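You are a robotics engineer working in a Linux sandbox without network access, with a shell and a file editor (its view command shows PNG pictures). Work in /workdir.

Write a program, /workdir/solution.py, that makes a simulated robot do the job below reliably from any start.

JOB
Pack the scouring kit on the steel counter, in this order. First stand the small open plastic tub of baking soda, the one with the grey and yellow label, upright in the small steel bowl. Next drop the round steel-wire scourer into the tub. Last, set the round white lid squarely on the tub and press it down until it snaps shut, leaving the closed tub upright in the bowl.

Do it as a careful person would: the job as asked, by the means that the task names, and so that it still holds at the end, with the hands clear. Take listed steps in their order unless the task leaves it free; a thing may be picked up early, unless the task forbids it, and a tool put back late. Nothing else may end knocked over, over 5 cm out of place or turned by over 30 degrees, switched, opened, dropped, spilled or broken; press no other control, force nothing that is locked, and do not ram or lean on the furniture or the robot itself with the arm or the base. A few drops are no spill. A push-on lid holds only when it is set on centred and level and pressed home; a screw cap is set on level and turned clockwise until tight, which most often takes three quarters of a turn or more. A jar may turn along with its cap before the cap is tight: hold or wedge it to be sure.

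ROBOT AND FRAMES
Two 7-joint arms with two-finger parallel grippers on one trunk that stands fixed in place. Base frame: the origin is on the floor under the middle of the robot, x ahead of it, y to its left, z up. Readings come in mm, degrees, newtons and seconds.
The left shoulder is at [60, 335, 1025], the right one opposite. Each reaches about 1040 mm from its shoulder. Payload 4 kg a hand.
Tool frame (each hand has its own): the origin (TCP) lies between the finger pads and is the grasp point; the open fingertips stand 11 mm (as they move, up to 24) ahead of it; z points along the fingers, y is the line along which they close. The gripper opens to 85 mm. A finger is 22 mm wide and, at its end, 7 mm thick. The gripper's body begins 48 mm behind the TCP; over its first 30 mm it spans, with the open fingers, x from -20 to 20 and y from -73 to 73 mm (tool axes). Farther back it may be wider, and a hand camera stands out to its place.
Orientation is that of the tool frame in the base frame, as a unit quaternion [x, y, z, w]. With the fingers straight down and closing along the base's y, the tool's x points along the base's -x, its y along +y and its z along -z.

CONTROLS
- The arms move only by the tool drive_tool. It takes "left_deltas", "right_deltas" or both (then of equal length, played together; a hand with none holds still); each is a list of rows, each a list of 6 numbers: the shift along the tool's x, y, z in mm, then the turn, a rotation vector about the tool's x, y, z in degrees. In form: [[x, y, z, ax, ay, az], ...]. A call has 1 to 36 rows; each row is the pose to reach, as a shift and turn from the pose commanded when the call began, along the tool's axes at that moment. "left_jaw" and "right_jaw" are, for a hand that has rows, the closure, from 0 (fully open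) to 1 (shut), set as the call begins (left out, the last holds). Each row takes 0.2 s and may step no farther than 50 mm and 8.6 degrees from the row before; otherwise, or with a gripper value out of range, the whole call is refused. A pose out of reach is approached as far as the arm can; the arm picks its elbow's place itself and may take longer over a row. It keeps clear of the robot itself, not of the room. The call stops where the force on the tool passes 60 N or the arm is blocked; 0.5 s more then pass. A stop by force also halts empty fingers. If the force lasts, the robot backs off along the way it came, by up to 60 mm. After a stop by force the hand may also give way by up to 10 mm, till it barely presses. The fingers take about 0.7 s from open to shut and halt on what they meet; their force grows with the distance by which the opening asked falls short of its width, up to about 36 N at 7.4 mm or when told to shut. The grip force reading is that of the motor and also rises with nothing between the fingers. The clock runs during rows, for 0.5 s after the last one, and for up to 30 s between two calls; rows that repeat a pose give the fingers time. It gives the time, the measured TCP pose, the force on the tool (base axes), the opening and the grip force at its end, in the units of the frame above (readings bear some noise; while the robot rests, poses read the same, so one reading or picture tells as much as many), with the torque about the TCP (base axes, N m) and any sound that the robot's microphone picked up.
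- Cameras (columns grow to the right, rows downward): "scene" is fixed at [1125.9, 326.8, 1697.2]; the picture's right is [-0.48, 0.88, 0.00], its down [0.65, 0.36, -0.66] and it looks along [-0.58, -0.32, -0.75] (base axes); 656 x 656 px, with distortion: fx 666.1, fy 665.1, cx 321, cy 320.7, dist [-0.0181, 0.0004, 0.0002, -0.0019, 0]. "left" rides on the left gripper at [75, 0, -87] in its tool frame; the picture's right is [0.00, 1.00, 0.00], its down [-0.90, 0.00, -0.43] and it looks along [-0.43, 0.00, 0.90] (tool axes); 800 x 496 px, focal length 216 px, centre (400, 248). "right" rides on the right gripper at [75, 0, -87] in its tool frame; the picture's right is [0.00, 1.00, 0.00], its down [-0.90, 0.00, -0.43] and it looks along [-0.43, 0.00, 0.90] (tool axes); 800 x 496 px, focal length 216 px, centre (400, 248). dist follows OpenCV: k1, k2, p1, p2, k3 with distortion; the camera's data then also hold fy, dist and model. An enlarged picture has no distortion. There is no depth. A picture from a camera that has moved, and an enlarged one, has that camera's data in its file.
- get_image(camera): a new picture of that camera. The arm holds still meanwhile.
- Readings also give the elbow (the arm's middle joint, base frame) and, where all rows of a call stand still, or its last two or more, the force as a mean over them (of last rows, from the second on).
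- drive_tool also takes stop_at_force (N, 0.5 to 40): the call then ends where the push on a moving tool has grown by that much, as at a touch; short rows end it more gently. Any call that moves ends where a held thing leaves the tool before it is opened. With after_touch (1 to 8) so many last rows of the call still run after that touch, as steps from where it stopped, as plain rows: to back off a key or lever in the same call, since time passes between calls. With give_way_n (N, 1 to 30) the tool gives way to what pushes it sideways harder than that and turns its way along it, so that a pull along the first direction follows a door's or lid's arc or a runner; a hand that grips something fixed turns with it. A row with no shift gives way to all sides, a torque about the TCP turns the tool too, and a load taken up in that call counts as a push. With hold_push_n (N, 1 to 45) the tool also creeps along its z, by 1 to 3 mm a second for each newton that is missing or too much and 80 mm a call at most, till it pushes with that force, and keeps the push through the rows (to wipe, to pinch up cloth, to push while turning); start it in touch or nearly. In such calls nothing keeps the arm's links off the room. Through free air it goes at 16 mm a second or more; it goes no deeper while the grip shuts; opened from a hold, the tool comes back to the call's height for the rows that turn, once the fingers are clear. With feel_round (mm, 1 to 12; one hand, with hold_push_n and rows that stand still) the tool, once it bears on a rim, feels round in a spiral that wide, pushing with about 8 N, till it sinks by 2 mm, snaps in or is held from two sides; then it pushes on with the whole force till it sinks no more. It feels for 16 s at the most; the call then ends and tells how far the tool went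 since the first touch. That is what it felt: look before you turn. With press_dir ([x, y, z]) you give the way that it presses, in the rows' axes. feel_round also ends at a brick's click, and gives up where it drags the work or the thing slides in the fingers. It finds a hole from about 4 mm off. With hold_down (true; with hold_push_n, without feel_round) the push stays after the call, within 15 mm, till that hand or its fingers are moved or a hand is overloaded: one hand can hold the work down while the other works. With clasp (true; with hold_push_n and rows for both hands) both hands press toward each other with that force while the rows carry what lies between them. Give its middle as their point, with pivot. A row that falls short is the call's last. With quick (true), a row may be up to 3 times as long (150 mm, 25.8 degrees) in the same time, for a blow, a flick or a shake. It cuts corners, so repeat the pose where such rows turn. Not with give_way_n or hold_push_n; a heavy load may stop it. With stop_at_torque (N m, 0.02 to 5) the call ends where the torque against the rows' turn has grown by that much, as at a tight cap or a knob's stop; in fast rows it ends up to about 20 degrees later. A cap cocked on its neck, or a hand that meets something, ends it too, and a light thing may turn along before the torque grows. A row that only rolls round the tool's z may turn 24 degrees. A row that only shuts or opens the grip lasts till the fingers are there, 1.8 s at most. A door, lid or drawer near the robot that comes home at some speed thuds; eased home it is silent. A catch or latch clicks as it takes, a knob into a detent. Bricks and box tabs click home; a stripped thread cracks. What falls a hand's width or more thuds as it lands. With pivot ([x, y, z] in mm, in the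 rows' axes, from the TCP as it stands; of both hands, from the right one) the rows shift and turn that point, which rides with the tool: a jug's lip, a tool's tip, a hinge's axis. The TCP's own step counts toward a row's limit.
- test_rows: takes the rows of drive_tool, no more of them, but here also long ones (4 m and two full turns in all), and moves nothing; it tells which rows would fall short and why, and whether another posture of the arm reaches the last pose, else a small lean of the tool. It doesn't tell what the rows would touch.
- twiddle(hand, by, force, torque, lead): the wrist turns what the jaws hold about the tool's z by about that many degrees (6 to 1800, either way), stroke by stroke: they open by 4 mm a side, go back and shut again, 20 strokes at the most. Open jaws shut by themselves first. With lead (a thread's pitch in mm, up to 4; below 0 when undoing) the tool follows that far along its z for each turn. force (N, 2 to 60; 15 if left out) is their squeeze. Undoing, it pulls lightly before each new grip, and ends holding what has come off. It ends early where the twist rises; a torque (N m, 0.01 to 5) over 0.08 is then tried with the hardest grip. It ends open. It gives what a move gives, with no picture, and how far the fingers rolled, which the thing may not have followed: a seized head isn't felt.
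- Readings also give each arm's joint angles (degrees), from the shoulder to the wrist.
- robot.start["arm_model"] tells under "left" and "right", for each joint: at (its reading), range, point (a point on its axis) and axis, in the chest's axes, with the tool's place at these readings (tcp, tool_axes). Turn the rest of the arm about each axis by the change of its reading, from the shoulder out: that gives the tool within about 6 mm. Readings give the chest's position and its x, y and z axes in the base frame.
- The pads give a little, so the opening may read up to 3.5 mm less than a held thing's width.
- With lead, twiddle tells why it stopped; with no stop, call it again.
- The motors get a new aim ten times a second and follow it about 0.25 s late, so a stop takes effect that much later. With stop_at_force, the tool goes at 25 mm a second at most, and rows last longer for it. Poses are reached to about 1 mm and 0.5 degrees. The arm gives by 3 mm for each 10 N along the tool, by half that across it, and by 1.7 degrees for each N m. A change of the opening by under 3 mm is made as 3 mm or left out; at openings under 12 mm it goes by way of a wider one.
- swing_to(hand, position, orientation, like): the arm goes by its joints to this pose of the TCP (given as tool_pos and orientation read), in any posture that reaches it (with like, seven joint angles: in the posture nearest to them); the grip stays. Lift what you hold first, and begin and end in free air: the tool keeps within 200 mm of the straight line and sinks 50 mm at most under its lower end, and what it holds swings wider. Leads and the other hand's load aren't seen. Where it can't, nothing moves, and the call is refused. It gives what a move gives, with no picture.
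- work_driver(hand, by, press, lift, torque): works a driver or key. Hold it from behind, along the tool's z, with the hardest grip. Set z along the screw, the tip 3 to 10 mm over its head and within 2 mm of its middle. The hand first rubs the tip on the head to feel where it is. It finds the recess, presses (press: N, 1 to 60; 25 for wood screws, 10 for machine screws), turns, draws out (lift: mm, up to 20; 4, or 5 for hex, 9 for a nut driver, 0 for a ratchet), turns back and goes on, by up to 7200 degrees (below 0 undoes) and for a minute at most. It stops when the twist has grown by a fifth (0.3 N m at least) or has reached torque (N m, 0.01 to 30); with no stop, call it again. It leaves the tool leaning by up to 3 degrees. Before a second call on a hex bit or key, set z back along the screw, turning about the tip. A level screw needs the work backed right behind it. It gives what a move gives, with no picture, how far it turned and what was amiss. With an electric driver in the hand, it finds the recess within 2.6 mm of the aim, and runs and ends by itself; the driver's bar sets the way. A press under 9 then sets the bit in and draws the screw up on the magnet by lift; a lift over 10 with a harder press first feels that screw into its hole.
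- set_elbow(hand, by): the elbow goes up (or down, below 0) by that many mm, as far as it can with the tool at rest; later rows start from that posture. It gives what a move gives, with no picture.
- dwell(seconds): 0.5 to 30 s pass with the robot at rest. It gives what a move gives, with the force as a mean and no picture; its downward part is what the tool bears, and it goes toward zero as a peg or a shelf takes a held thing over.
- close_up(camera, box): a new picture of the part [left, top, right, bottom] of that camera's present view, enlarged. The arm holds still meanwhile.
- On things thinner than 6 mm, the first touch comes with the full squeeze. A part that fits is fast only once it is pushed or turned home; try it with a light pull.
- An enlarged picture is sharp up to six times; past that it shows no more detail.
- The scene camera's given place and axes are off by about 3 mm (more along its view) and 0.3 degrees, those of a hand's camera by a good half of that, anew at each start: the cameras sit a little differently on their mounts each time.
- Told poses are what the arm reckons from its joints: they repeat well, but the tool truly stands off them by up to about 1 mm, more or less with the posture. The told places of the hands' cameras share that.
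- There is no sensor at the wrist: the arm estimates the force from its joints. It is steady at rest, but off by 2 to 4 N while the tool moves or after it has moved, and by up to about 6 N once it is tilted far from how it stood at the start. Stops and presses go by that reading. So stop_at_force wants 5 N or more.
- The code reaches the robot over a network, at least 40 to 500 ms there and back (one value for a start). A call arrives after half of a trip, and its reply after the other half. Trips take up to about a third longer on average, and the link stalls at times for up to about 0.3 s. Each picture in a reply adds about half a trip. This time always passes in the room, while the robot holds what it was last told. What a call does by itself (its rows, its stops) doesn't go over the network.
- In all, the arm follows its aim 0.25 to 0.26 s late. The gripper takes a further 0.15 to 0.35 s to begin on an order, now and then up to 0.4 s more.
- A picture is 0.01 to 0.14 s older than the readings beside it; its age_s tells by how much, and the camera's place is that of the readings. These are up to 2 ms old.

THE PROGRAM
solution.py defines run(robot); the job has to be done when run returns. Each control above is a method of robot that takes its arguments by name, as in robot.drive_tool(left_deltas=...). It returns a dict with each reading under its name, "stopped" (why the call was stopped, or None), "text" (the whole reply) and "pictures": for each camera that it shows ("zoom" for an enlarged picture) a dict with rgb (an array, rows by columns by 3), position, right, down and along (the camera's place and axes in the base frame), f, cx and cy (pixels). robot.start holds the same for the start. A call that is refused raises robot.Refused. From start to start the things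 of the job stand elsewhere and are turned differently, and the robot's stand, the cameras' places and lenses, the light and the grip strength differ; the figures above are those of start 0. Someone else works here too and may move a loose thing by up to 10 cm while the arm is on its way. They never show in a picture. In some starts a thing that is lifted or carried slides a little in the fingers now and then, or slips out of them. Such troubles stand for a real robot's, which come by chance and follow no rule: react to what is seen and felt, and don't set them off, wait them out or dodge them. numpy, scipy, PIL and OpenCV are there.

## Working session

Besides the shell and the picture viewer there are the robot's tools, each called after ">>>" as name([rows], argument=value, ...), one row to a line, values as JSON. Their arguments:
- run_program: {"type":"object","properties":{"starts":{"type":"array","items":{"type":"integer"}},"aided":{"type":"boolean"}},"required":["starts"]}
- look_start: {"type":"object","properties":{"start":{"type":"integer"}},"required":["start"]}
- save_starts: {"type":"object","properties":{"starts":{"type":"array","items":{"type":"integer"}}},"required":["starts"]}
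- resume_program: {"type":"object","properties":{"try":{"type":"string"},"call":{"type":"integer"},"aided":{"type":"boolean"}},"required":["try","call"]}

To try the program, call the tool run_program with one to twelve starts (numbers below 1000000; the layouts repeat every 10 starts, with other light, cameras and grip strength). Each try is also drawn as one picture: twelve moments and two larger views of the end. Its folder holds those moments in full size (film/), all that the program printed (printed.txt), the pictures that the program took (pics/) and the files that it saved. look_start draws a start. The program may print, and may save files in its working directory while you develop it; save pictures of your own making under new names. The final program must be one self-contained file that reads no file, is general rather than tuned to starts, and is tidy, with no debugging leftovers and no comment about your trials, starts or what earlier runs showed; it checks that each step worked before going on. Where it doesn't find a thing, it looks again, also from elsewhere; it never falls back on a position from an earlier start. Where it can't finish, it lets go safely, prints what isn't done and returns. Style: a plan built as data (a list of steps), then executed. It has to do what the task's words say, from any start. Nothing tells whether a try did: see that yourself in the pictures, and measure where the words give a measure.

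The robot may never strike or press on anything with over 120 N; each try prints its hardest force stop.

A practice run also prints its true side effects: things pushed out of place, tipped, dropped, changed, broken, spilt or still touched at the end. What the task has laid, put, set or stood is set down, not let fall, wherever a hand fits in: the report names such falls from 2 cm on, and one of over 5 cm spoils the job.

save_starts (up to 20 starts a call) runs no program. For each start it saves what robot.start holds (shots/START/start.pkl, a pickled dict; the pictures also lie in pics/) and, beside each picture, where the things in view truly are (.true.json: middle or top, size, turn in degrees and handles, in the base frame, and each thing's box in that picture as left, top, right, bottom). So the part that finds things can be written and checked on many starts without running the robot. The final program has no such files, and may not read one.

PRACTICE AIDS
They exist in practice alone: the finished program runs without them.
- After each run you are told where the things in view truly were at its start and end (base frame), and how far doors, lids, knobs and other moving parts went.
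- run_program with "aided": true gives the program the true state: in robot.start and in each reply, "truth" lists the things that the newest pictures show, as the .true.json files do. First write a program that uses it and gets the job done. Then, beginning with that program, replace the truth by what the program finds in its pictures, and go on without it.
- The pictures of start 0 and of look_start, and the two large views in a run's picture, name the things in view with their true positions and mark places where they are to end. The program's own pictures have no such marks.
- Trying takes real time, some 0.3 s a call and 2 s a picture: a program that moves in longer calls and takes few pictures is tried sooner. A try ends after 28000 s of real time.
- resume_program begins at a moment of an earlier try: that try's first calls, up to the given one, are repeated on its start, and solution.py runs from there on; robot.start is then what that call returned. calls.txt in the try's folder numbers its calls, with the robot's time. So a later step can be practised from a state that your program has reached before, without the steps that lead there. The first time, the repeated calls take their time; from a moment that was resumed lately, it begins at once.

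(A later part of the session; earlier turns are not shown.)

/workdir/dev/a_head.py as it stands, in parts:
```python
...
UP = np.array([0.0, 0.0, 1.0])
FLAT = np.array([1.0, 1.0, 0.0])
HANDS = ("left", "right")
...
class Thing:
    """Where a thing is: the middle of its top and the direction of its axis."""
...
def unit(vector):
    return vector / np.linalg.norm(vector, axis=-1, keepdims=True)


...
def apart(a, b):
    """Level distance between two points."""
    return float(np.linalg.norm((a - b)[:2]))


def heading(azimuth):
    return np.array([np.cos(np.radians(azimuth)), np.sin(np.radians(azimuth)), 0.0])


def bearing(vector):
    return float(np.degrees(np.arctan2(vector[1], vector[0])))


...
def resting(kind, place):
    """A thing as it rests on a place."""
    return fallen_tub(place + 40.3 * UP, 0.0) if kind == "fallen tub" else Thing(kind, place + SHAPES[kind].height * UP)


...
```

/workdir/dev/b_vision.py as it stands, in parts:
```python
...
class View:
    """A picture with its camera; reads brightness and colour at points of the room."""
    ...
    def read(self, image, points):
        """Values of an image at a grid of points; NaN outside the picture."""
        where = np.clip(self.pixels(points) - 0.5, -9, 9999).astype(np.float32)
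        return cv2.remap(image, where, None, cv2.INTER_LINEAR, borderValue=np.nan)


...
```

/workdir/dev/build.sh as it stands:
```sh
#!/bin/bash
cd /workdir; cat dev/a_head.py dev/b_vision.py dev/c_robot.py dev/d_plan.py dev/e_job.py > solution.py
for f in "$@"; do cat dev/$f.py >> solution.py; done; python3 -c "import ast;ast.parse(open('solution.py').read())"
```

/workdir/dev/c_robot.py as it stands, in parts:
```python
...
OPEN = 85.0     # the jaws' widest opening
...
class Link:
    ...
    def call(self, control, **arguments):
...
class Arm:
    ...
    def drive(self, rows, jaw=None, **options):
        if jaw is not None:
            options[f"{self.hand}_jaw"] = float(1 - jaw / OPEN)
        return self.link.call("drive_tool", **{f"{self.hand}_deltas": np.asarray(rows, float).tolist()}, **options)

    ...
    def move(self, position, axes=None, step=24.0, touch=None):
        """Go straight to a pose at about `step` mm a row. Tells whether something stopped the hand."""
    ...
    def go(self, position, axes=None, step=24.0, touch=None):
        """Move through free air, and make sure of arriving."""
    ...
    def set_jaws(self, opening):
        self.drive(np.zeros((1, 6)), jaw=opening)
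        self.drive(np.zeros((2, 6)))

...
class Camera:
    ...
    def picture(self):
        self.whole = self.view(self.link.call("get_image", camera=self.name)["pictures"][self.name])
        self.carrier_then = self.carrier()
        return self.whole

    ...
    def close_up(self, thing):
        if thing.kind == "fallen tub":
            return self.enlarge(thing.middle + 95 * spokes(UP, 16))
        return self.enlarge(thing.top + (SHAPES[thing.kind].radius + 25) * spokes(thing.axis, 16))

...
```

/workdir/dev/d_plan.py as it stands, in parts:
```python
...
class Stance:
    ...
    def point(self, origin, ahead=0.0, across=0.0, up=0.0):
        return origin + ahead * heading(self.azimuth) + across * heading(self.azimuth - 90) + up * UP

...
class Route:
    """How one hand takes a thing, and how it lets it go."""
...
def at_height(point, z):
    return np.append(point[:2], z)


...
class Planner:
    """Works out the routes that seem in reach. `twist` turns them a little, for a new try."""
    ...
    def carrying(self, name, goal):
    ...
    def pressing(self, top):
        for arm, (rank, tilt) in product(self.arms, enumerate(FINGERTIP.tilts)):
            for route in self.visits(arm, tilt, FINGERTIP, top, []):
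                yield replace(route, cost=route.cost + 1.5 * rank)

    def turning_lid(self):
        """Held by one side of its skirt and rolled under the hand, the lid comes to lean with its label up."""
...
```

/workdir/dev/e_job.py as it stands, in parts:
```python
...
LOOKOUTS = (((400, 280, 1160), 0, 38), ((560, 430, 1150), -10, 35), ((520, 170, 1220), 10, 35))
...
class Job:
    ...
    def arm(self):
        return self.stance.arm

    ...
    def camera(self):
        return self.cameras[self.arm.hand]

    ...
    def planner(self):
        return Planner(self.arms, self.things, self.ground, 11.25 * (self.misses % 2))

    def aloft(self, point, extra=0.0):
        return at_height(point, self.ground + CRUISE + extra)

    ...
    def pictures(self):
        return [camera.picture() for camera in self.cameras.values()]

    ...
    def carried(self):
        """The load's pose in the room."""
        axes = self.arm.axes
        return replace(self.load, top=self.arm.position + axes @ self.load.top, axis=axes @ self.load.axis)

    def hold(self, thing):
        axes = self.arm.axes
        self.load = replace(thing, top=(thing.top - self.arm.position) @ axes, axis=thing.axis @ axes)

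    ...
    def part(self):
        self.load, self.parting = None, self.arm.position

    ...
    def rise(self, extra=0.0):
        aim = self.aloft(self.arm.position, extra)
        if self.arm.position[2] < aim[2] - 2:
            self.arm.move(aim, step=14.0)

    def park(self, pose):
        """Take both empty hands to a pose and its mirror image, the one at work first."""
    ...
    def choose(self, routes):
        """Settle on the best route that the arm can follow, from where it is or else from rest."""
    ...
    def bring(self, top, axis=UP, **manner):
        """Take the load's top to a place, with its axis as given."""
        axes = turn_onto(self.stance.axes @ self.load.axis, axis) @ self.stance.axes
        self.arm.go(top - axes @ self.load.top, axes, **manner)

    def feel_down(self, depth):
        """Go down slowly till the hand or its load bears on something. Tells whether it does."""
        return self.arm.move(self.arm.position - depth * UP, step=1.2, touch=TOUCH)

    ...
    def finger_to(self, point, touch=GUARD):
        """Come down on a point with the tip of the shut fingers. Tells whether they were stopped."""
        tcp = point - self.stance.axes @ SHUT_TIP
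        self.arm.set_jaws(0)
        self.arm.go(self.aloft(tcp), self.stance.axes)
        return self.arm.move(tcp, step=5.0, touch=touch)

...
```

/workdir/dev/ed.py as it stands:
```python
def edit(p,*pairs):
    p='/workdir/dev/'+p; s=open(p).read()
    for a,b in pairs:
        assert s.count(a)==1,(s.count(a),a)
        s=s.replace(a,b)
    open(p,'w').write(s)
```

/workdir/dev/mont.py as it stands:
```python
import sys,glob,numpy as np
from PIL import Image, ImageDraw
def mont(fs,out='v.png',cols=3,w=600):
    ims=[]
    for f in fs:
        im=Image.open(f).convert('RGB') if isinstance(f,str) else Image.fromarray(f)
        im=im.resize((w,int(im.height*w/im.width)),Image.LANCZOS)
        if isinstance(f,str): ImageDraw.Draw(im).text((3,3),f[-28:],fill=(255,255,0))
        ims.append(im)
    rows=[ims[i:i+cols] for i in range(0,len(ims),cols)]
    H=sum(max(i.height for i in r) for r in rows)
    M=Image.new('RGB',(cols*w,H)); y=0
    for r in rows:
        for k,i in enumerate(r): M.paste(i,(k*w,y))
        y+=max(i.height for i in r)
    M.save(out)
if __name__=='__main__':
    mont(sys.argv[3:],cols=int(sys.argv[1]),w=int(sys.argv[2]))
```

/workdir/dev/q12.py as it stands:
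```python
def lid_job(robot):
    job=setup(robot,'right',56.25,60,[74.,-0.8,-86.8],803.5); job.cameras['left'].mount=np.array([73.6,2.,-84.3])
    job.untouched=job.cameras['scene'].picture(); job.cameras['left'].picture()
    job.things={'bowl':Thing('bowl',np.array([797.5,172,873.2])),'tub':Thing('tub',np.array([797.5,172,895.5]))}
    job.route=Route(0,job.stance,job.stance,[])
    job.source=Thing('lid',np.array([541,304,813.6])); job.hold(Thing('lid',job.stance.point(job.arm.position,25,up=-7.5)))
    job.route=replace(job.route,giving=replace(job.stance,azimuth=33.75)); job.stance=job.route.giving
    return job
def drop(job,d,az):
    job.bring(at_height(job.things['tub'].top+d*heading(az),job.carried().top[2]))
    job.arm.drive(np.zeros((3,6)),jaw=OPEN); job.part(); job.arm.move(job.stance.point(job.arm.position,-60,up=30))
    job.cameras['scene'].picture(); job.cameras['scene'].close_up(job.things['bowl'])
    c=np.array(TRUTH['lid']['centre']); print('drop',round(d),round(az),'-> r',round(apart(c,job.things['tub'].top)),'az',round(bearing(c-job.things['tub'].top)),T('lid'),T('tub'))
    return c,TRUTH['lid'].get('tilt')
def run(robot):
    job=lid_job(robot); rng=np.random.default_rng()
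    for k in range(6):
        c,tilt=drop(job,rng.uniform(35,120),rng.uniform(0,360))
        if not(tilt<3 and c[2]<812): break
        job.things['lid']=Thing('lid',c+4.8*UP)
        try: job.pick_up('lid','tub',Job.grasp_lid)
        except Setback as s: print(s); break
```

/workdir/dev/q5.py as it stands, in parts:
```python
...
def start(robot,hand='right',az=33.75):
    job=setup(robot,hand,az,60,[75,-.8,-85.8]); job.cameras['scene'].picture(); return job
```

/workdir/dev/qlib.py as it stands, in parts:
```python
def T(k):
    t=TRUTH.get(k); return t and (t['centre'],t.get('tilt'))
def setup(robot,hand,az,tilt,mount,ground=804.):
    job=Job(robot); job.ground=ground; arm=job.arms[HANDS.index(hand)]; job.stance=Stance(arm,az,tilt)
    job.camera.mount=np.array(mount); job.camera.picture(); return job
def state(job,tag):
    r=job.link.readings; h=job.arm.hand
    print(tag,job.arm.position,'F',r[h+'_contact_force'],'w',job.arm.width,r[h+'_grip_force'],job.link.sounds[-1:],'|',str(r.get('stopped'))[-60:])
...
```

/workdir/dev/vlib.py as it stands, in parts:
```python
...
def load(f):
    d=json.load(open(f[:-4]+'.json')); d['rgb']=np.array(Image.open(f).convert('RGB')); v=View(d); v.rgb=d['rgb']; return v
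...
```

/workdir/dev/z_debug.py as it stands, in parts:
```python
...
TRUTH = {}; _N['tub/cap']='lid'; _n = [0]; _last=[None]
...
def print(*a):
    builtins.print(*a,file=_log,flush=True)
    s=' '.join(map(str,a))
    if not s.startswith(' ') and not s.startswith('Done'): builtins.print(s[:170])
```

View /workdir/v.png

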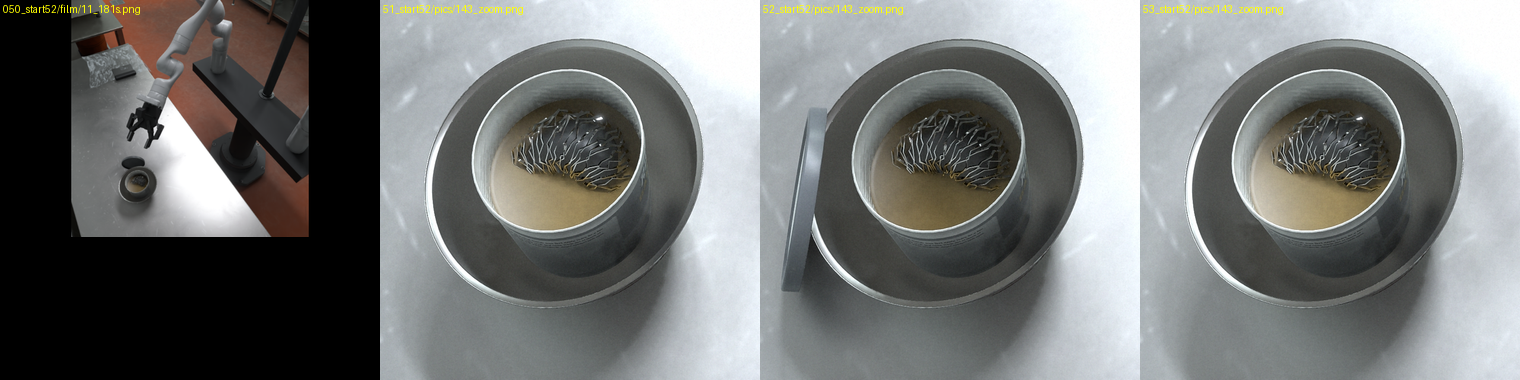

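```bash
cd /workdir && python3 - <<'E'
exec(open('/workdir/dev/ed.py').read())
edit('q12.py',("    job.bring(at_height(job.things['tub'].top+d*heading(az),job.carried().top[2]))\n","    try: job.bring(at_height(job.things['tub'].top+d*heading(az),job.carried().top[2]))\n    except Setback: print('slip at r',round(apart(job.carried().top,job.things['tub'].top)))\n"),
("    job.cameras['scene'].picture(); job.cameras['scene'].close_up","    job.link.call('dwell',seconds=4); job.cameras['scene'].picture(); job.cameras['scene'].close_up"),
("rng.uniform(35,120)","rng.uniform(20,120)"))
E
dev/build.sh z_debug qlib q12
```

```text
(no output)
```

>>> resume_program(try="049_start52", call=109, aided=true)

```text
start 52: the program ran to its end; ended at 189 s after 9 calls; force stops 0; side effects: none; picture: runs/054_start52/film.png
truly, at the start (base frame, mm): baking soda tub middle [797.0, -9.0, 847.0], turned -98.0 degrees; small steel bowl middle [808.0, 171.0, 839.0], turned 39.0 degrees; steel scourer middle [540.0, -329.0, 822.0], turned 13.0 degrees; lid middle [539.0, 300.0, 809.0], turned -90.0 degrees
truly, at the end (base frame, mm): baking soda tub middle [799.0, 173.0, 853.0], turned -97.0 degrees; small steel bowl middle [799.0, 173.0, 839.0], turned 39.0 degrees; steel scourer middle [797.0, 171.0, 850.0]; lid middle [875.0, 25.0, 809.0], turned -172.0 degrees
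drop 68 291 -> r 166 az -62 ([875.0, 25.0, 809.0], 180) ([799.0, 173.0, 853.0], 1)
```

>>> resume_program(try="049_start52", call=109, aided=true)

```text
start 52: the program ran to its end; ended at 231 s after 35 calls; force stops 0; side effects: none; picture: runs/055_start52/film.png
truly, at the start (base frame, mm): baking soda tub middle [797.0, -9.0, 847.0], turned -98.0 degrees; small steel bowl middle [808.0, 171.0, 839.0], turned 39.0 degrees; steel scourer middle [540.0, -329.0, 822.0], turned 13.0 degrees; lid middle [539.0, 300.0, 809.0], turned -90.0 degrees
truly, at the end (base frame, mm): baking soda tub middle [799.0, 173.0, 853.0], turned -97.0 degrees; small steel bowl middle [799.0, 174.0, 839.0], turned 39.0 degrees; steel scourer middle [796.0, 171.0, 850.0]; lid middle [867.0, 345.0, 809.0], turned 58.0 degrees
drop 118 323 -> r 120 az -36 ([895.0, 102.0, 809.0], 0) ([799.0, 173.0, 853.0], 1)
drop 39 64 -> r 186 az 68 ([867.0, 345.0, 809.0], 180) ([799.0, 173.0, 853.0], 1)
```

>>> resume_program(try="049_start52", call=109, aided=true)

```text
start 52: the program ran to its end; ended at 189 s after 9 calls; force stops 0; side effects: none; picture: runs/056_start52/film.png
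truly, at the start (base frame, mm): baking soda tub middle [797.0, -9.0, 847.0], turned -98.0 degrees; small steel bowl middle [808.0, 171.0, 839.0], turned 39.0 degrees; steel scourer middle [540.0, -329.0, 822.0], turned 13.0 degrees; lid middle [539.0, 300.0, 809.0], turned -90.0 degrees
truly, at the end (base frame, mm): baking soda tub middle [799.0, 173.0, 853.0], turned -97.0 degrees; small steel bowl middle [799.0, 173.0, 839.0], turned 39.0 degrees; steel scourer middle [797.0, 171.0, 850.0]; lid middle [836.0, 245.0, 849.0], turned -87.0 degrees
slip at r 72
drop 80 51 -> r 83 az 62 ([836.0, 245.0, 849.0], 67) ([799.0, 173.0, 853.0], 1)
```

>>> resume_program(try="049_start52", call=109, aided=true)

```text
start 52: the program ran to its end; ended at 216 s after 21 calls; force stops 0; side effects: none; picture: runs/057_start52/film.png
truly, at the start (base frame, mm): baking soda tub middle [797.0, -9.0, 847.0], turned -98.0 degrees; small steel bowl middle [808.0, 171.0, 839.0], turned 39.0 degrees; steel scourer middle [540.0, -329.0, 822.0], turned 13.0 degrees; lid middle [539.0, 300.0, 809.0], turned -90.0 degrees
truly, at the end (base frame, mm): baking soda tub middle [798.0, 174.0, 853.0], turned -97.0 degrees; small steel bowl middle [798.0, 174.0, 839.0], turned 39.0 degrees; steel scourer middle [795.0, 172.0, 850.0]; lid middle [932.0, 143.0, 809.0], turned -72.0 degrees
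drop 101 332 -> r 138 az -12 ([932.0, 143.0, 809.0], 0) ([799.0, 173.0, 853.0], 1)
the lid is not where it was
```

>>> resume_program(try="049_start52", call=109, aided=true)

```text
start 52: the program ran to its end; ended at 188 s after 9 calls; force stops 0; side effects: none; picture: runs/058_start52/film.png
truly, at the start (base frame, mm): baking soda tub middle [797.0, -9.0, 847.0], turned -98.0 degrees; small steel bowl middle [808.0, 171.0, 839.0], turned 39.0 degrees; steel scourer middle [540.0, -329.0, 822.0], turned 13.0 degrees; lid middle [539.0, 300.0, 809.0], turned -90.0 degrees
truly, at the end (base frame, mm): baking soda tub middle [799.0, 173.0, 853.0], turned -97.0 degrees; small steel bowl middle [799.0, 173.0, 839.0], turned 39.0 degrees; steel scourer middle [797.0, 171.0, 850.0]; lid middle [793.0, 198.0, 898.0], turned -114.0 degrees
drop 22 108 -> r 26 az 100 ([793.0, 198.0, 898.0], 10) ([799.0, 173.0, 853.0], 1)
```

>>> resume_program(try="049_start52", call=109, aided=true)

```text
start 52: the program ran to its end; ended at 189 s after 9 calls; force stops 0; side effects: none; picture: runs/059_start52/film.png
truly, at the start (base frame, mm): baking soda tub middle [797.0, -9.0, 847.0], turned -98.0 degrees; small steel bowl middle [808.0, 171.0, 839.0], turned 39.0 degrees; steel scourer middle [540.0, -329.0, 822.0], turned 13.0 degrees; lid middle [539.0, 300.0, 809.0], turned -90.0 degrees
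truly, at the end (base frame, mm): baking soda tub middle [799.0, 173.0, 853.0], turned -97.0 degrees; small steel bowl middle [799.0, 173.0, 839.0], turned 39.0 degrees; steel scourer middle [797.0, 171.0, 850.0]; lid middle [909.0, 311.0, 809.0], turned 7.0 degrees
drop 39 55 -> r 178 az 51 ([909.0, 311.0, 809.0], 180) ([799.0, 173.0, 853.0], 1)
```

>>> resume_program(try="049_start52", call=109, aided=true)

```text
start 52: the program ran to its end; ended at 189 s after 9 calls; force stops 0; side effects: none; picture: runs/060_start52/film.png
truly, at the start (base frame, mm): baking soda tub middle [797.0, -9.0, 847.0], turned -98.0 degrees; small steel bowl middle [808.0, 171.0, 839.0], turned 39.0 degrees; steel scourer middle [540.0, -329.0, 822.0], turned 13.0 degrees; lid middle [539.0, 300.0, 809.0], turned -90.0 degrees
truly, at the end (base frame, mm): baking soda tub middle [799.0, 173.0, 853.0], turned -97.0 degrees; small steel bowl middle [799.0, 173.0, 839.0], turned 39.0 degrees; steel scourer middle [797.0, 171.0, 850.0]; lid middle [767.0, 72.0, 809.0], turned 109.0 degrees
drop 63 262 -> r 105 az -107 ([767.0, 72.0, 809.0], 180) ([799.0, 173.0, 853.0], 1)
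```

>>> resume_program(try="049_start52", call=109, aided=true)

```text
start 52: the program ran to its end; ended at 188 s after 9 calls; force stops 0; side effects: none; picture: runs/061_start52/film.png
truly, at the start (base frame, mm): baking soda tub middle [797.0, -9.0, 847.0], turned -98.0 degrees; small steel bowl middle [808.0, 171.0, 839.0], turned 39.0 degrees; steel scourer middle [540.0, -329.0, 822.0], turned 13.0 degrees; lid middle [539.0, 300.0, 809.0], turned -90.0 degrees
truly, at the end (base frame, mm): baking soda tub middle [799.0, 173.0, 853.0], turned -97.0 degrees; small steel bowl middle [799.0, 173.0, 839.0], turned 39.0 degrees; steel scourer middle [797.0, 171.0, 850.0]; lid middle [731.0, 135.0, 850.0], turned -86.0 degrees
drop 48 214 -> r 76 az -151 ([731.0, 135.0, 850.0], 68) ([799.0, 173.0, 853.0], 1)
```

```bash
cd /workdir
for r in 051 052 053 054 055 056 057 058 059 060 061; do echo -n "$r: "; tail -1 runs/${r}_start52/calls.txt; done
cat > dev/q13.py <<'E'
def after_drop(robot):
    import json; from PIL import Image
    job=setup(robot,'right',33.75,60,[74.,-0.8,-86.8],803.5); job.cameras['left'].mount=np.array([73.6,2.,-84.3])
    job.cameras['scene'].picture(); job.cameras['left'].picture()
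    ref='/workdir/runs/049_start52/pics/007_scene'
    d=json.load(open(ref+'.json')); d['rgb']=np.array(Image.open(ref+'.png').convert('RGB')); job.untouched=View(d)
    job.things={'bowl':Thing('bowl',np.array([799,173.5,873.2])),'tub':Thing('tub',np.array([799,173.5,895.5]))}
    job.route=Route(0,job.stance,job.stance,[]); job.parting=job.arm.position
    job.source=Thing('lid',np.array([541,304,813.6]))
    return job
def tell(job,tag):
    job.link.call('dwell',seconds=2); job.cameras['scene'].picture(); c=np.array(TRUTH['lid']['centre'])
    print(tag,'r',round(apart(c,job.things['tub'].top)),'az',round(bearing(c-job.things['tub'].top)),T('lid'),T('tub'))
E
cat > dev/q14.py <<'E'
def run(robot):
    job=after_drop(robot); tell(job,'before'); c=np.array(TRUTH['lid']['centre']); t=np.radians(TRUTH['lid']['tilt'])
    out=unit(FLAT*(c-job.things['tub'].top)); edge=c+47*(np.sin(t)*UP-np.cos(t)*out)
    job.choose(job.planner.pressing(edge)); job.arm.go(job.aloft(job.stance.point(edge,-60)),job.stance.axes)
    job.finger_to(job.stance.point(edge,-6,up=8))
    job.arm.move(job.arm.position-30*UP,step=2,touch=15.); state(job,'down'); job.camera.picture(); job.camera.close_up(job.things['bowl'])
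    job.rise(); tell(job,'after')
E
dev/build.sh z_debug qlib q13 q14
```

```text
051: 117 183.1 s close_up
052: 117 184.1 s close_up
053: 117 184.4 s close_up
054: 118 189.2 s close_up
055: 144 230.5 s close_up
056: 118 188.5 s close_up
057: 130 216.2 s drive_tool
058: 118 188.1 s close_up
059: 118 188.4 s close_up
060: 118 188.7 s close_up
061: 118 188.1 s close_up
```

>>> resume_program(try="061_start52", call=118, aided=true)

```text
start 52: the program crashed; ended at 193 s after 5 calls; force stops 0; side effects: none; picture: runs/062_start52/film.png
truly, at the start (base frame, mm): baking soda tub middle [797.0, -9.0, 847.0], turned -98.0 degrees; small steel bowl middle [808.0, 171.0, 839.0], turned 39.0 degrees; steel scourer middle [540.0, -329.0, 822.0], turned 13.0 degrees; lid middle [539.0, 300.0, 809.0], turned -90.0 degrees
truly, at the end (base frame, mm): 
Traceback (most recent call last):
  File "solution.py", line 1451, in run
    job=after_drop(robot); tell(job,'before'); c=np.array(TRUTH['lid']['centre']); t=np.radians(TRUTH['lid']['tilt'])
                           ~~~~^^^^^^^^^^^^^^
  File "solution.py", line 1448, in tell
    job.link.call('dwell',seconds=2); job.cameras['scene'].picture(); c=np.array(TRUTH['lid']['centre'])
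                                                                                 ~~~~~^^^^^^^
KeyError: 'lid'
```

>>> resume_program(try="056_start52", call=118, aided=true)

```text
start 52: the program ran to its end; ended at 222 s after 19 calls; force stops 0; side effects: none; picture: runs/063_start52/film.png
truly, at the start (base frame, mm): baking soda tub middle [797.0, -9.0, 847.0], turned -98.0 degrees; small steel bowl middle [808.0, 171.0, 839.0], turned 39.0 degrees; steel scourer middle [540.0, -329.0, 822.0], turned 13.0 degrees; lid middle [539.0, 300.0, 809.0], turned -90.0 degrees
truly, at the end (base frame, mm): baking soda tub middle [799.0, 173.0, 853.0], turned -97.0 degrees; small steel bowl middle [799.0, 173.0, 839.0], turned 39.0 degrees; steel scourer middle [797.0, 171.0, 850.0]; lid middle [882.0, 299.0, 809.0], turned 56.0 degrees
before r 150 az 56 ([883.0, 298.0, 809.0], 180) ([799.0, 173.0, 853.0], 1)
down [902.  334.6 839.4] F [1.2, 0.8, 2.7] w 0.0 20.0 [] | ose now lies on the row's line, as far along as the tool got
after r 150 az 57 ([882.0, 299.0, 809.0], 180) ([799.0, 173.0, 853.0], 1)
```

>>> resume_program(try="052_start52", call=117, aided=true)

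```text
start 52: the program crashed; ended at 188 s after 5 calls; force stops 0; side effects: none; picture: runs/064_start52/film.png
truly, at the start (base frame, mm): baking soda tub middle [797.0, -9.0, 847.0], turned -98.0 degrees; small steel bowl middle [808.0, 171.0, 839.0], turned 39.0 degrees; steel scourer middle [540.0, -329.0, 822.0], turned 13.0 degrees; lid middle [539.0, 300.0, 809.0], turned -90.0 degrees
truly, at the end (base frame, mm): baking soda tub middle [799.0, 173.0, 853.0], turned -97.0 degrees; small steel bowl middle [799.0, 173.0, 839.0], turned 39.0 degrees; steel scourer middle [797.0, 171.0, 850.0]; lid middle [966.0, 120.0, 809.0], turned -104.0 degrees
before r 175 az -18 ([966.0, 120.0, 809.0], 180) ([799.0, 173.0, 853.0], 1)
Traceback (most recent call last):
  File "solution.py", line 1453, in run
    job.choose(job.planner.pressing(edge)); job.arm.go(job.aloft(job.stance.point(edge,-60)),job.stance.axes)
    ~~~~~~~~~~^^^^^^^^^^^^^^^^^^^^^^^^^^^^
  File "solution.py", line 1377, in w
    r = fn(self, *a, **k); after(self, *a); return r
  File "solution.py", line 978, in choose
    raise Setback("no hand reaches there")
<run_path>.Setback: no hand reaches there
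```

```bash
cd /workdir && ls runs/063_start52/pics runs/062_start52/pics | grep png | tr '\n' ' '; python3 dev/mont.py 4 380 $(ls runs/056_start52/pics/*zoom.png | tail -1) $(ls runs/063_start52/pics/*.png | head -1) $(ls runs/061_start52/pics/*zoom.png | tail -1) $(ls runs/062_start52/pics/*.png | head -1)
```

```text
146_zoom.png 147_right.png 148_scene.png 149_left.png 151_scene.png 146_zoom.png 147_right.png 148_scene.png 149_left.png 151_scene.png 163_left.png 164_zoom.png 167_scene.png 
```

View /workdir/v.png

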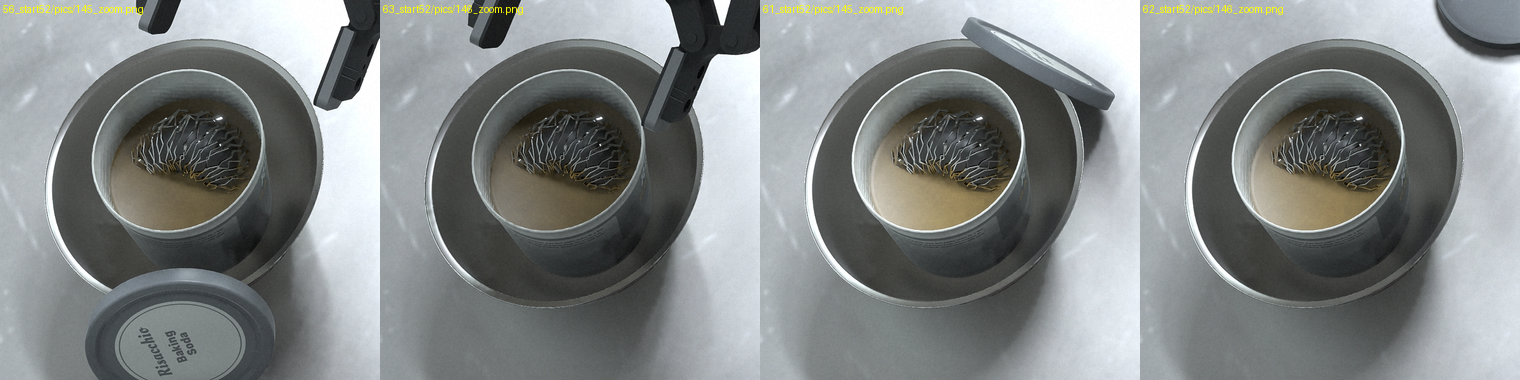

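```bash
cd /workdir
cat > dev/q14.py <<'E'
def tell(job,tag):
    job.link.call('dwell',seconds=2); job.pictures(); c=np.array(TRUTH['lid']['centre'])
    print(tag,'r',round(apart(c,job.things['tub'].top)),'az',round(bearing(c-job.things['tub'].top)),T('lid'),T('tub')); return c,TRUTH['lid']['tilt']
def lean_it(job,d=92,az=213.75):
    top=job.things['tub'].top+d*heading(az)
    job.bring(at_height(top,job.carried().top[2])); job.bring(at_height(top,884.),step=8.)
    job.arm.set_jaws(OPEN); job.part(); job.rise(); return tell(job,'before')
def run(robot):
    job=lid_job(robot); c,t=lean_it(job); t=np.radians(t)
    if c[2]<830: return
    out=unit(FLAT*(c-job.things['tub'].top)); edge=c+47*(np.sin(t)*UP-np.cos(t)*out)
    job.choose(job.planner.pressing(edge)); job.arm.go(job.aloft(job.stance.point(edge,-60)),job.stance.axes)
    job.finger_to(job.stance.point(edge,-6,up=8))
    job.arm.move(job.arm.position-30*UP,step=2,touch=15.); state(job,'down'); job.camera.picture(); job.camera.close_up(job.things['bowl'])
    job.rise(); tell(job,'after')
E
dev/build.sh z_debug qlib q12 q14
```

```text
(no output)
```

>>> resume_program(try="049_start52", call=109, aided=true)

```text
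start 52: the program crashed; ended at 179 s after 4 calls; force stops 0; side effects: none; picture: runs/065_start52/film.png
truly, at the start (base frame, mm): baking soda tub middle [797.0, -9.0, 847.0], turned -98.0 degrees; small steel bowl middle [808.0, 171.0, 839.0], turned 39.0 degrees; steel scourer middle [540.0, -329.0, 822.0], turned 13.0 degrees; lid middle [539.0, 300.0, 809.0], turned -90.0 degrees
truly, at the end (base frame, mm): baking soda tub middle [799.0, 173.0, 853.0], turned -97.0 degrees; small steel bowl middle [799.0, 173.0, 839.0], turned 39.0 degrees; steel scourer middle [797.0, 171.0, 850.0]; lid middle [603.0, 268.0, 809.0], turned -94.0 degrees
Traceback (most recent call last):
  File "solution.py", line 1468, in run
    job=lid_job(robot); c,t=lean_it(job); t=np.radians(t)
                            ~~~~~~~^^^^^
  File "solution.py", line 1465, in lean_it
    job.bring(at_height(top,job.carried().top[2])); job.bring(at_height(top,884.),step=8.)
    ~~~~~~~~~^^^^^^^^^^^^^^^^^^^^^^^^^^^^^^^^^^^^^
  File "solution.py", line 988, in bring
    self.arm.go(top - axes @ self.load.top, axes, **manner)
    ~~~~~~~~~~~^^^^^^^^^^^^^^^^^^^^^^^^^^^^^^^^^^^^^^^^^^^^
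  File "solution.py", line 542, in go
    raise Setback(f"the {self.hand} hand was stopped on its way")
<run_path>.Setback: the right hand was stopped on its way
```

```bash
cd /workdir && for s in 53 54 55 57; do echo "== $s"; grep "mount" runs/049_start$s/log.txt | head -2 | tr '\n' ' '; echo; grep -B1 -A6 "route.* 60\. " runs/049_start$s/log.txt | grep "route\|see lid.*9[45][0-9]\.\|see tub" | cut -c1-110;  grep "see lid.* 95[0-9]\." runs/049_start$s/log.txt | head -1 | cut -c1-60; done
```

```text
== 53
   mount left [ 76.6  -1.8 -87.6] 0.63    mount right [ 74.3   2.2 -86.2] 0.68 
 [91] route right [33.8 60.   0. ] [33.8 60.   0. ] cost 1.1 ground 803.4
   [95] see tub 1.08 [803.4  91.1 854.4] lean [0.4 0.7] err [-0.6 -0.9  1.4] tilt 1 
   [109] see lid 1.00 [518.1 203.5 957.2] lean [-0.1  0. ] err [ 0.1  0.5 -0.8] tilt 0 
   [109] see lid 1.00 [518.1 203.5 957.2] lean [-0.1  0. ] e
== 54
   mount left [ 73.1   0.  -86.7] 0.73    mount right [ 75.6  -1.4 -84.3] 0.71 
 [90] route left [-33.8  60.    0. ] [-11.2  60.    0. ] cost 1.4 ground 803.4
   [94] see tub 1.03 [857.7 296.6 852.3] lean [0.3 0.2] err [-1.3  0.6 -0.7] tilt 1 
   [108] see lid 1.00 [690.8 246.9 953.8] lean [ 0.  -0.2] err [-0.2 -0.1 -2.2] tilt 0 
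   [108] see lid 1.00 [690.8 246.9 953.8] lean [ 0.  -0.2] e
== 55
   mount left [ 75.5  -2.  -85.6] 0.76    mount right [ 73.    2.2 -85.3] 0.75 
 [91] route right [33.8 60.   0. ] [33.8 60.   0. ] cost 0.9 ground 803.9
   [95] see tub 1.11 [759.7 -36.6 855.1] lean [-1.3 -0. ] err [ 0.7 -1.6  2.1] tilt 1 
   [109] see lid 1.00 [674.3 203.2 956.4] lean [0.2 0.2] err [ 2.3 -0.8  0.4] tilt 0 
   [109] see lid 1.00 [674.3 203.2 956.4] lean [0.2 0.2] err
== 57
   mount left [ 74.3   2.1 -86.3] 0.7    mount right [ 75.9  -0.6 -90.2] 0.7 
 [116] route right [56.2 60.   0. ] [33.8 60.   0. ] cost 1.1 ground 803.7
   [120] see tub 1.08 [792.6 170.9 853.3] lean [0.5 0.5] err [-0.4 -1.1  0.3] tilt 0 
   [134] see lid 1.00 [626.9 304.4 955.3] lean [0.1 0.2] err [-0.1 -0.6 -0.7] tilt 0 
   [134] see lid 1.00 [626.9 304.4 955.3] lean [0.1 0.2] err
```

```bash
cd /workdir && cat > dev/lidlib.py <<'E'
# resume 049_start53@109, 54@108, 55@109, 57@134 (lid lifted)
STATES={53:('right',33.75,33.75,(804,92),(518,203),[76.6,-1.8,-87.6],[74.3,2.2,-86.2]),
 54:('left',-33.75,-11.25,(859,296),(690,247),[73.1,0,-86.7],[75.6,-1.4,-84.3]),
 55:('right',33.75,33.75,(759,-35),(674,203),[75.5,-2,-85.6],[73,2.2,-85.3]),
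 57:('right',56.25,33.75,(793,172),(627,304),[74.3,2.1,-86.3],[75.9,-.6,-90.2])}
rng=np.random.default_rng()
def lid_job(robot):
    import json; from PIL import Image
    s=min(STATES,key=lambda s:apart(np.array(robot.start[STATES[s][0]+'_tool_pos']),np.array([*STATES[s][4],0])+[-20,-12,0]))
    hand,a0,a1,b,h,ml,mr=STATES[s]
    job=setup(robot,hand,a0,60,ml,803.5); job.cameras['left'].mount=np.array(ml,float); job.cameras['right'].mount=np.array(mr,float); job.pictures()
    ref=f'/workdir/runs/049_start{s}/pics/007_scene'
    d=json.load(open(ref+'.json')); d['rgb']=np.array(Image.open(ref+'.png').convert('RGB')); job.untouched=View(d)
    job.things={'bowl':Thing('bowl',np.array([*b,873.2])),'tub':Thing('tub',np.array([*b,895.5]))}
    job.route=Route(0,job.stance,replace(job.stance,azimuth=a1),[])
    job.source=Thing('lid',np.array([*h,813.6])); job.hold(Thing('lid',job.stance.point(job.arm.position,25,up=-7.5)))
    job.stance=job.route.giving
    return job
def tell(job,tag):
    job.link.call('dwell',seconds=2); job.pictures()
    if 'lid' not in TRUTH: print(tag,'lid unseen'); return None,None
    c=np.array(TRUTH['lid']['centre'])
    print(tag,'r',round(apart(c,job.things['tub'].top)),'az',round(bearing(c-job.things['tub'].top)),T('lid'),T('tub')); return c,TRUTH['lid']['tilt']
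def drop(job,d,az,z=None):
    top=job.things['tub'].top+d*heading(az)
    try:
        job.bring(at_height(top,job.carried().top[2]))
        if z: job.bring(at_height(top,z),step=8.)
    except Setback: print('slip')
    job.arm.drive(np.zeros((3,6)),jaw=OPEN); job.part(); job.rise(); TRUTH.pop('lid',None); return tell(job,f'drop {d:.0f} {az:.0f} ->')
E
cat > dev/q14.py <<'E'
def run(robot):
    job=lid_job(robot); c,t=drop(job,92,job.stance.azimuth+180,884.); t=np.radians(t)
    if c[2]<830: return
    out=unit(FLAT*(c-job.things['tub'].top)); edge=c+47*(np.sin(t)*UP-np.cos(t)*out)
    job.choose(job.planner.pressing(edge)); job.arm.go(job.aloft(job.stance.point(edge,-60)),job.stance.axes)
    job.finger_to(job.stance.point(edge,-6,up=8))
    job.arm.move(job.arm.position-30*UP,step=2,touch=15.); state(job,'down'); job.camera.picture(); job.camera.close_up(job.things['bowl'])
    job.rise(); tell(job,'after')
E
dev/build.sh z_debug qlib lidlib q14
```

```text
(no output)
```

>>> resume_program(try="049_start53", call=109, aided=true)

```text
start 53: the program ran to its end; ended at 205 s after 28 calls; force stops 0; side effects: none; picture: runs/066_start53/film.png
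truly, at the start (base frame, mm): baking soda tub middle [654.0, -219.0, 847.0], turned -14.0 degrees; small steel bowl middle [810.0, 90.0, 839.0], turned -25.0 degrees; steel scourer middle [670.0, -90.0, 822.0], turned 31.0 degrees; lid middle [513.0, 200.0, 809.0], turned -90.0 degrees
truly, at the end (base frame, mm): baking soda tub middle [808.0, 94.0, 853.0], turned 9.0 degrees; small steel bowl middle [808.0, 94.0, 839.0], turned -24.0 degrees; steel scourer middle [805.0, 93.0, 850.0]; lid middle [739.0, 47.0, 847.0], turned -74.0 degrees
drop 92 214 -> r 81 az -146 ([737.0, 46.0, 849.0], 66) ([804.0, 92.0, 853.0], 0)
down [751.3  58.9 916.2] F [1.9, 1.0, 1.7] w 0.0 19.5 [] | ose now lies on the row's line, as far along as the tool got
after r 79 az -145 ([739.0, 47.0, 847.0], 62) ([808.0, 94.0, 853.0], 0)
```

```bash
cd /workdir && cat > dev/q14.py <<'E'
def run(robot):
    job=lid_job(robot); c,t=drop(job,92,job.stance.azimuth+180+rng.uniform(-35,35),884.); t=np.radians(t)
    if c[2]<830: return
    out=unit(FLAT*(c-job.things['tub'].top)); dr=rng.uniform(-5,5); side=rng.uniform(-8,8)
    job.park(LOOKOUTS[0]); job.pictures(); print(dr,side)
    edge=at_height(job.things['tub'].top+(58+dr)*out+side*np.cross(UP,out),893.)
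    job.choose(job.planner.pressing(edge)); job.arm.go(job.aloft(job.stance.point(edge,-60)),job.stance.axes)
    job.finger_to(edge+4*UP); job.feel_down(10); state(job,'down')
    job.arm.move(job.arm.position+55*out+9*UP,step=2.,touch=20.); state(job,'out')
    job.rise(); tell(job,'after')
E
dev/build.sh z_debug qlib lidlib q14
```

```text
(no output)
```

>>> resume_program(try="049_start53", call=109, aided=true)

```text
start 53: the program ran to its end; ended at 217 s after 33 calls; force stops 0; side effects: none; picture: runs/067_start53/film.png
truly, at the start (base frame, mm): baking soda tub middle [654.0, -219.0, 847.0], turned -14.0 degrees; small steel bowl middle [810.0, 90.0, 839.0], turned -25.0 degrees; steel scourer middle [670.0, -90.0, 822.0], turned 31.0 degrees; lid middle [513.0, 200.0, 809.0], turned -90.0 degrees
truly, at the end (base frame, mm): baking soda tub middle [804.0, 92.0, 853.0], turned 7.0 degrees; small steel bowl middle [804.0, 92.0, 839.0], turned -25.0 degrees; steel scourer middle [802.0, 91.0, 850.0]; lid middle [656.0, 58.0, 809.0], turned -67.0 degrees
drop 92 197 -> r 82 az -166 ([724.0, 72.0, 848.0], 64) ([804.0, 92.0, 853.0], 0)
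0.9019084229409611 -0.299376148321322
down [747.1  77.2 914.7] F [2.3, -1.4, 2.3] w 0.0 17.9 [] | None
out [693.   63.9 923. ] F [3.1, -1.0, 2.6] w 0.0 17.7 [] | None
after r 152 az -167 ([656.0, 58.0, 809.0], 180) ([804.0, 92.0, 853.0], 0)
```

>>> resume_program(try="049_start53", call=109, aided=true)

```text
start 53: the program ran to its end; ended at 218 s after 33 calls; force stops 0; side effects: none; picture: runs/068_start53/film.png
truly, at the start (base frame, mm): baking soda tub middle [654.0, -219.0, 847.0], turned -14.0 degrees; small steel bowl middle [810.0, 90.0, 839.0], turned -25.0 degrees; steel scourer middle [670.0, -90.0, 822.0], turned 31.0 degrees; lid middle [513.0, 200.0, 809.0], turned -90.0 degrees
truly, at the end (base frame, mm): 
drop 92 248 -> r 82 az -113 ([772.0, 16.0, 848.0], 63) ([804.0, 92.0, 853.0], 0)
-1.3486722980042787 -1.5999699536979044
down [780.8  40.5 915. ] F [1.9, -0.7, 4.2] w 0.0 17.8 [] | None
out [759.  -10.3 923.9] F [4.1, -1.7, 2.8] w 0.0 20.3 [] | None
after r 158 az -116 ([735.0, -50.0, 810.0], 179) ([804.0, 92.0, 853.0], 1)
```

>>> resume_program(try="049_start54", call=108, aided=true)

```text
start 54: the program ran to its end; ended at 242 s after 33 calls; force stops 0; side effects: none; picture: runs/069_start54/film.png
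truly, at the start (base frame, mm): baking soda tub middle [693.0, 85.0, 847.0], turned -143.0 degrees; small steel bowl middle [865.0, 295.0, 839.0], turned -118.0 degrees; steel scourer middle [824.0, -186.0, 822.0], turned -128.0 degrees; lid middle [685.0, 250.0, 809.0], turned -90.0 degrees
truly, at the end (base frame, mm): baking soda tub middle [859.0, 296.0, 853.0], turned -141.0 degrees; small steel bowl middle [859.0, 296.0, 839.0], turned -118.0 degrees; steel scourer middle [859.0, 297.0, 870.0]; lid middle [708.0, 265.0, 809.0], turned -95.0 degrees
drop 92 182 -> r 81 az -177 ([778.0, 292.0, 849.0], 65) ([859.0, 296.0, 853.0], 1)
-2.5082489581578447 -2.4552081427482157
down [803.6 295.4 914.8] F [-2.2, -1.3, 0.7] w 0.0 31.7 [] | None
out [748.8 292.4 922.9] F [-0.8, 0.3, 0.5] w 0.0 31.3 [] | None
after r 154 az -168 ([708.0, 265.0, 809.0], 180) ([859.0, 296.0, 853.0], 1)
```

```bash
cd /workdir; cat dev/t17.py | head -12; cat dev/vlib.py; cat > dev/t20.py <<'E'
exec(open('/workdir/dev/vlib.py').read())
class L: readings={'chest position':[0,0,1025.]}
arms=[Arm(L,h) for h in HANDS]
for b in ((534,158),(800,170),(762,-36),(865,295),(928,161)):
  print('bowl',b)
  for kind in ('lid','upturned lid'):
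    for r in (110,155):
        o=[]
        for az in range(0,360,30):
            p=np.array([*b,804.]); th={'bowl':resting('bowl',p),'tub':resting('tub',p+6*UP),'lid':resting(kind,p+r*heading(az))}
            P=Planner(arms,th,804.,0); R=list(P.carrying('lid','tub') if kind=='lid' else P.turning_lid())
            c=min([x.cost for x in R],default=-1); f=any(True for _ in P.pressing(th['lid'].top))
            o.append(f'{c:4.0f}{" " if f else "!"}')
        print(f'{kind:13}',r,*o)
E
python3 dev/t20.py
```

```text
exec(''.join(open(f'/workdir/dev/{f}.py').read() for f in 'a_head b_vision c_robot d_plan'.split()))
import time
np.set_printoptions(precision=0,suppress=True)
class L: readings={'chest position':[0,0,1025]}
arms=[Arm(L,h) for h in HANDS]
LAY=[((787,-154),(851,103),(667,-2),(675,300)),((802,-23),(534,158),(649,-311),(600,334)),((797,-9),(808,171),(540,-329),(539,300)),((654,-219),(810,90),(670,-90),(513,200)),((693,85),(865,295),(824,-186),(685,250)),((620,0),(763,-36),(762,-475),(668,200)),((968,-35),(771,132),(814,-54),(744,300)),((827,-165),(798,170),(741,-327),(624,300)),((712,-172),(762,263),(421,-304),(518,250)),((731,-91),(928,161),(853,-106),(639,250))]
def best(g):
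    r=min(g,key=lambda r:r.cost,default=None)
    return r and f"{r.taking.arm.hand[0]}{r.taking.azimuth:.0f}/{r.taking.tilt}>{r.giving.azimuth:.0f}/{r.giving.tilt:.0f} c{r.cost:.1f}"
if __name__=='__main__':
  for lay in LAY:
    th={k:resting(k,np.array([*p,804.])) for k,p in zip(('tub','bowl','scourer','lid'),lay)}
import json,glob,sys,numpy as np
from PIL import Image, ImageDraw
sys.path.insert(0,'/workdir/dev'); from mont import mont
exec(open('/workdir/dev/a_head.py').read()+open('/workdir/dev/b_vision.py').read())
np.set_printoptions(precision=1,suppress=True,linewidth=170)
def load(f):
    d=json.load(open(f[:-4]+'.json')); d['rgb']=np.array(Image.open(f).convert('RGB')); v=View(d); v.rgb=d['rgb']; return v
def draw(v,pts,col=(255,0,0),im=None):
    im=im or Image.fromarray(v.rgb); d=ImageDraw.Draw(im)
    for x,y in v.pixels(pts.reshape(-1,3)): d.ellipse([x-1.2,y-1.2,x+1.2,y+1.2],fill=col)
    return imTraceback (most recent call last):
  File "/workdir/dev/t20.py", line 3, in <module>
    arms=[Arm(L,h) for h in HANDS]
          ^^^
NameError: name 'Arm' is not defined
```

```bash
cd /workdir && sed -i "1s|.*|exec(''.join(open(f'/workdir/dev/{f}.py').read() for f in 'a_head b_vision c_robot d_plan'.split()))|" dev/t20.py && python3 dev/t20.py
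```

```text
bowl (534, 158)
lid           110   20    17     7     7     7     9    18     6     3     3     3     6 
lid           155    6     5     5     6     3     3     6     4     5     3     2     2 
upturned lid  110   23    19     6     4     4    14    24    12     2     2     4     8 
upturned lid  155    5     2     2     3     2     3     6     4     3     2     1     1 
bowl (800, 170)
lid           110   80    23     9     3     1     1     1     1     1     1     8    23 
lid           155   69    15     1     0     1     1     1     1     1     1     1    15 
upturned lid  110   88    30    14     3     1     1     1     0     0     1    13    29 
upturned lid  155   66    15     1     0     1     1     0     0     0     0     0    15 
bowl (762, -36)
lid           110   79    22     5     2     1     1     1     1     1     2     5    22 
lid           155   27     2     1     1     1     1     1     1     1     1     1     2 
upturned lid  110   86    27     7     2     0     1     1     1     1     2     8    27 
upturned lid  155   29     3     0     0     1     1     1     0     1     0     1     3 
bowl (865, 295)
lid           110   84    55    20     5     1     0     0     0     2     5    20    56 
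lid           155  103    64     2     0     0     1     1     1     0     1     9    64 
upturned lid  110  120    78    21     5     1     0     0     0     0     2    23    80 
upturned lid  155  123    60     3     0     0     1     1     0     0     0     9    61 
bowl (928, 161)
lid           110   98!   84    19     4     1     0     0     0     1     5    39    92!
lid           155   -1!   -1!    2     0     0     0     0     0     0     1    45!   -1!
upturned lid  110  143!  110    22     8     1     0     0     0     0     8    97   149!
upturned lid  155   -1!   -1!    4     0     0     0     0     0     0     0    45!   -1!
```

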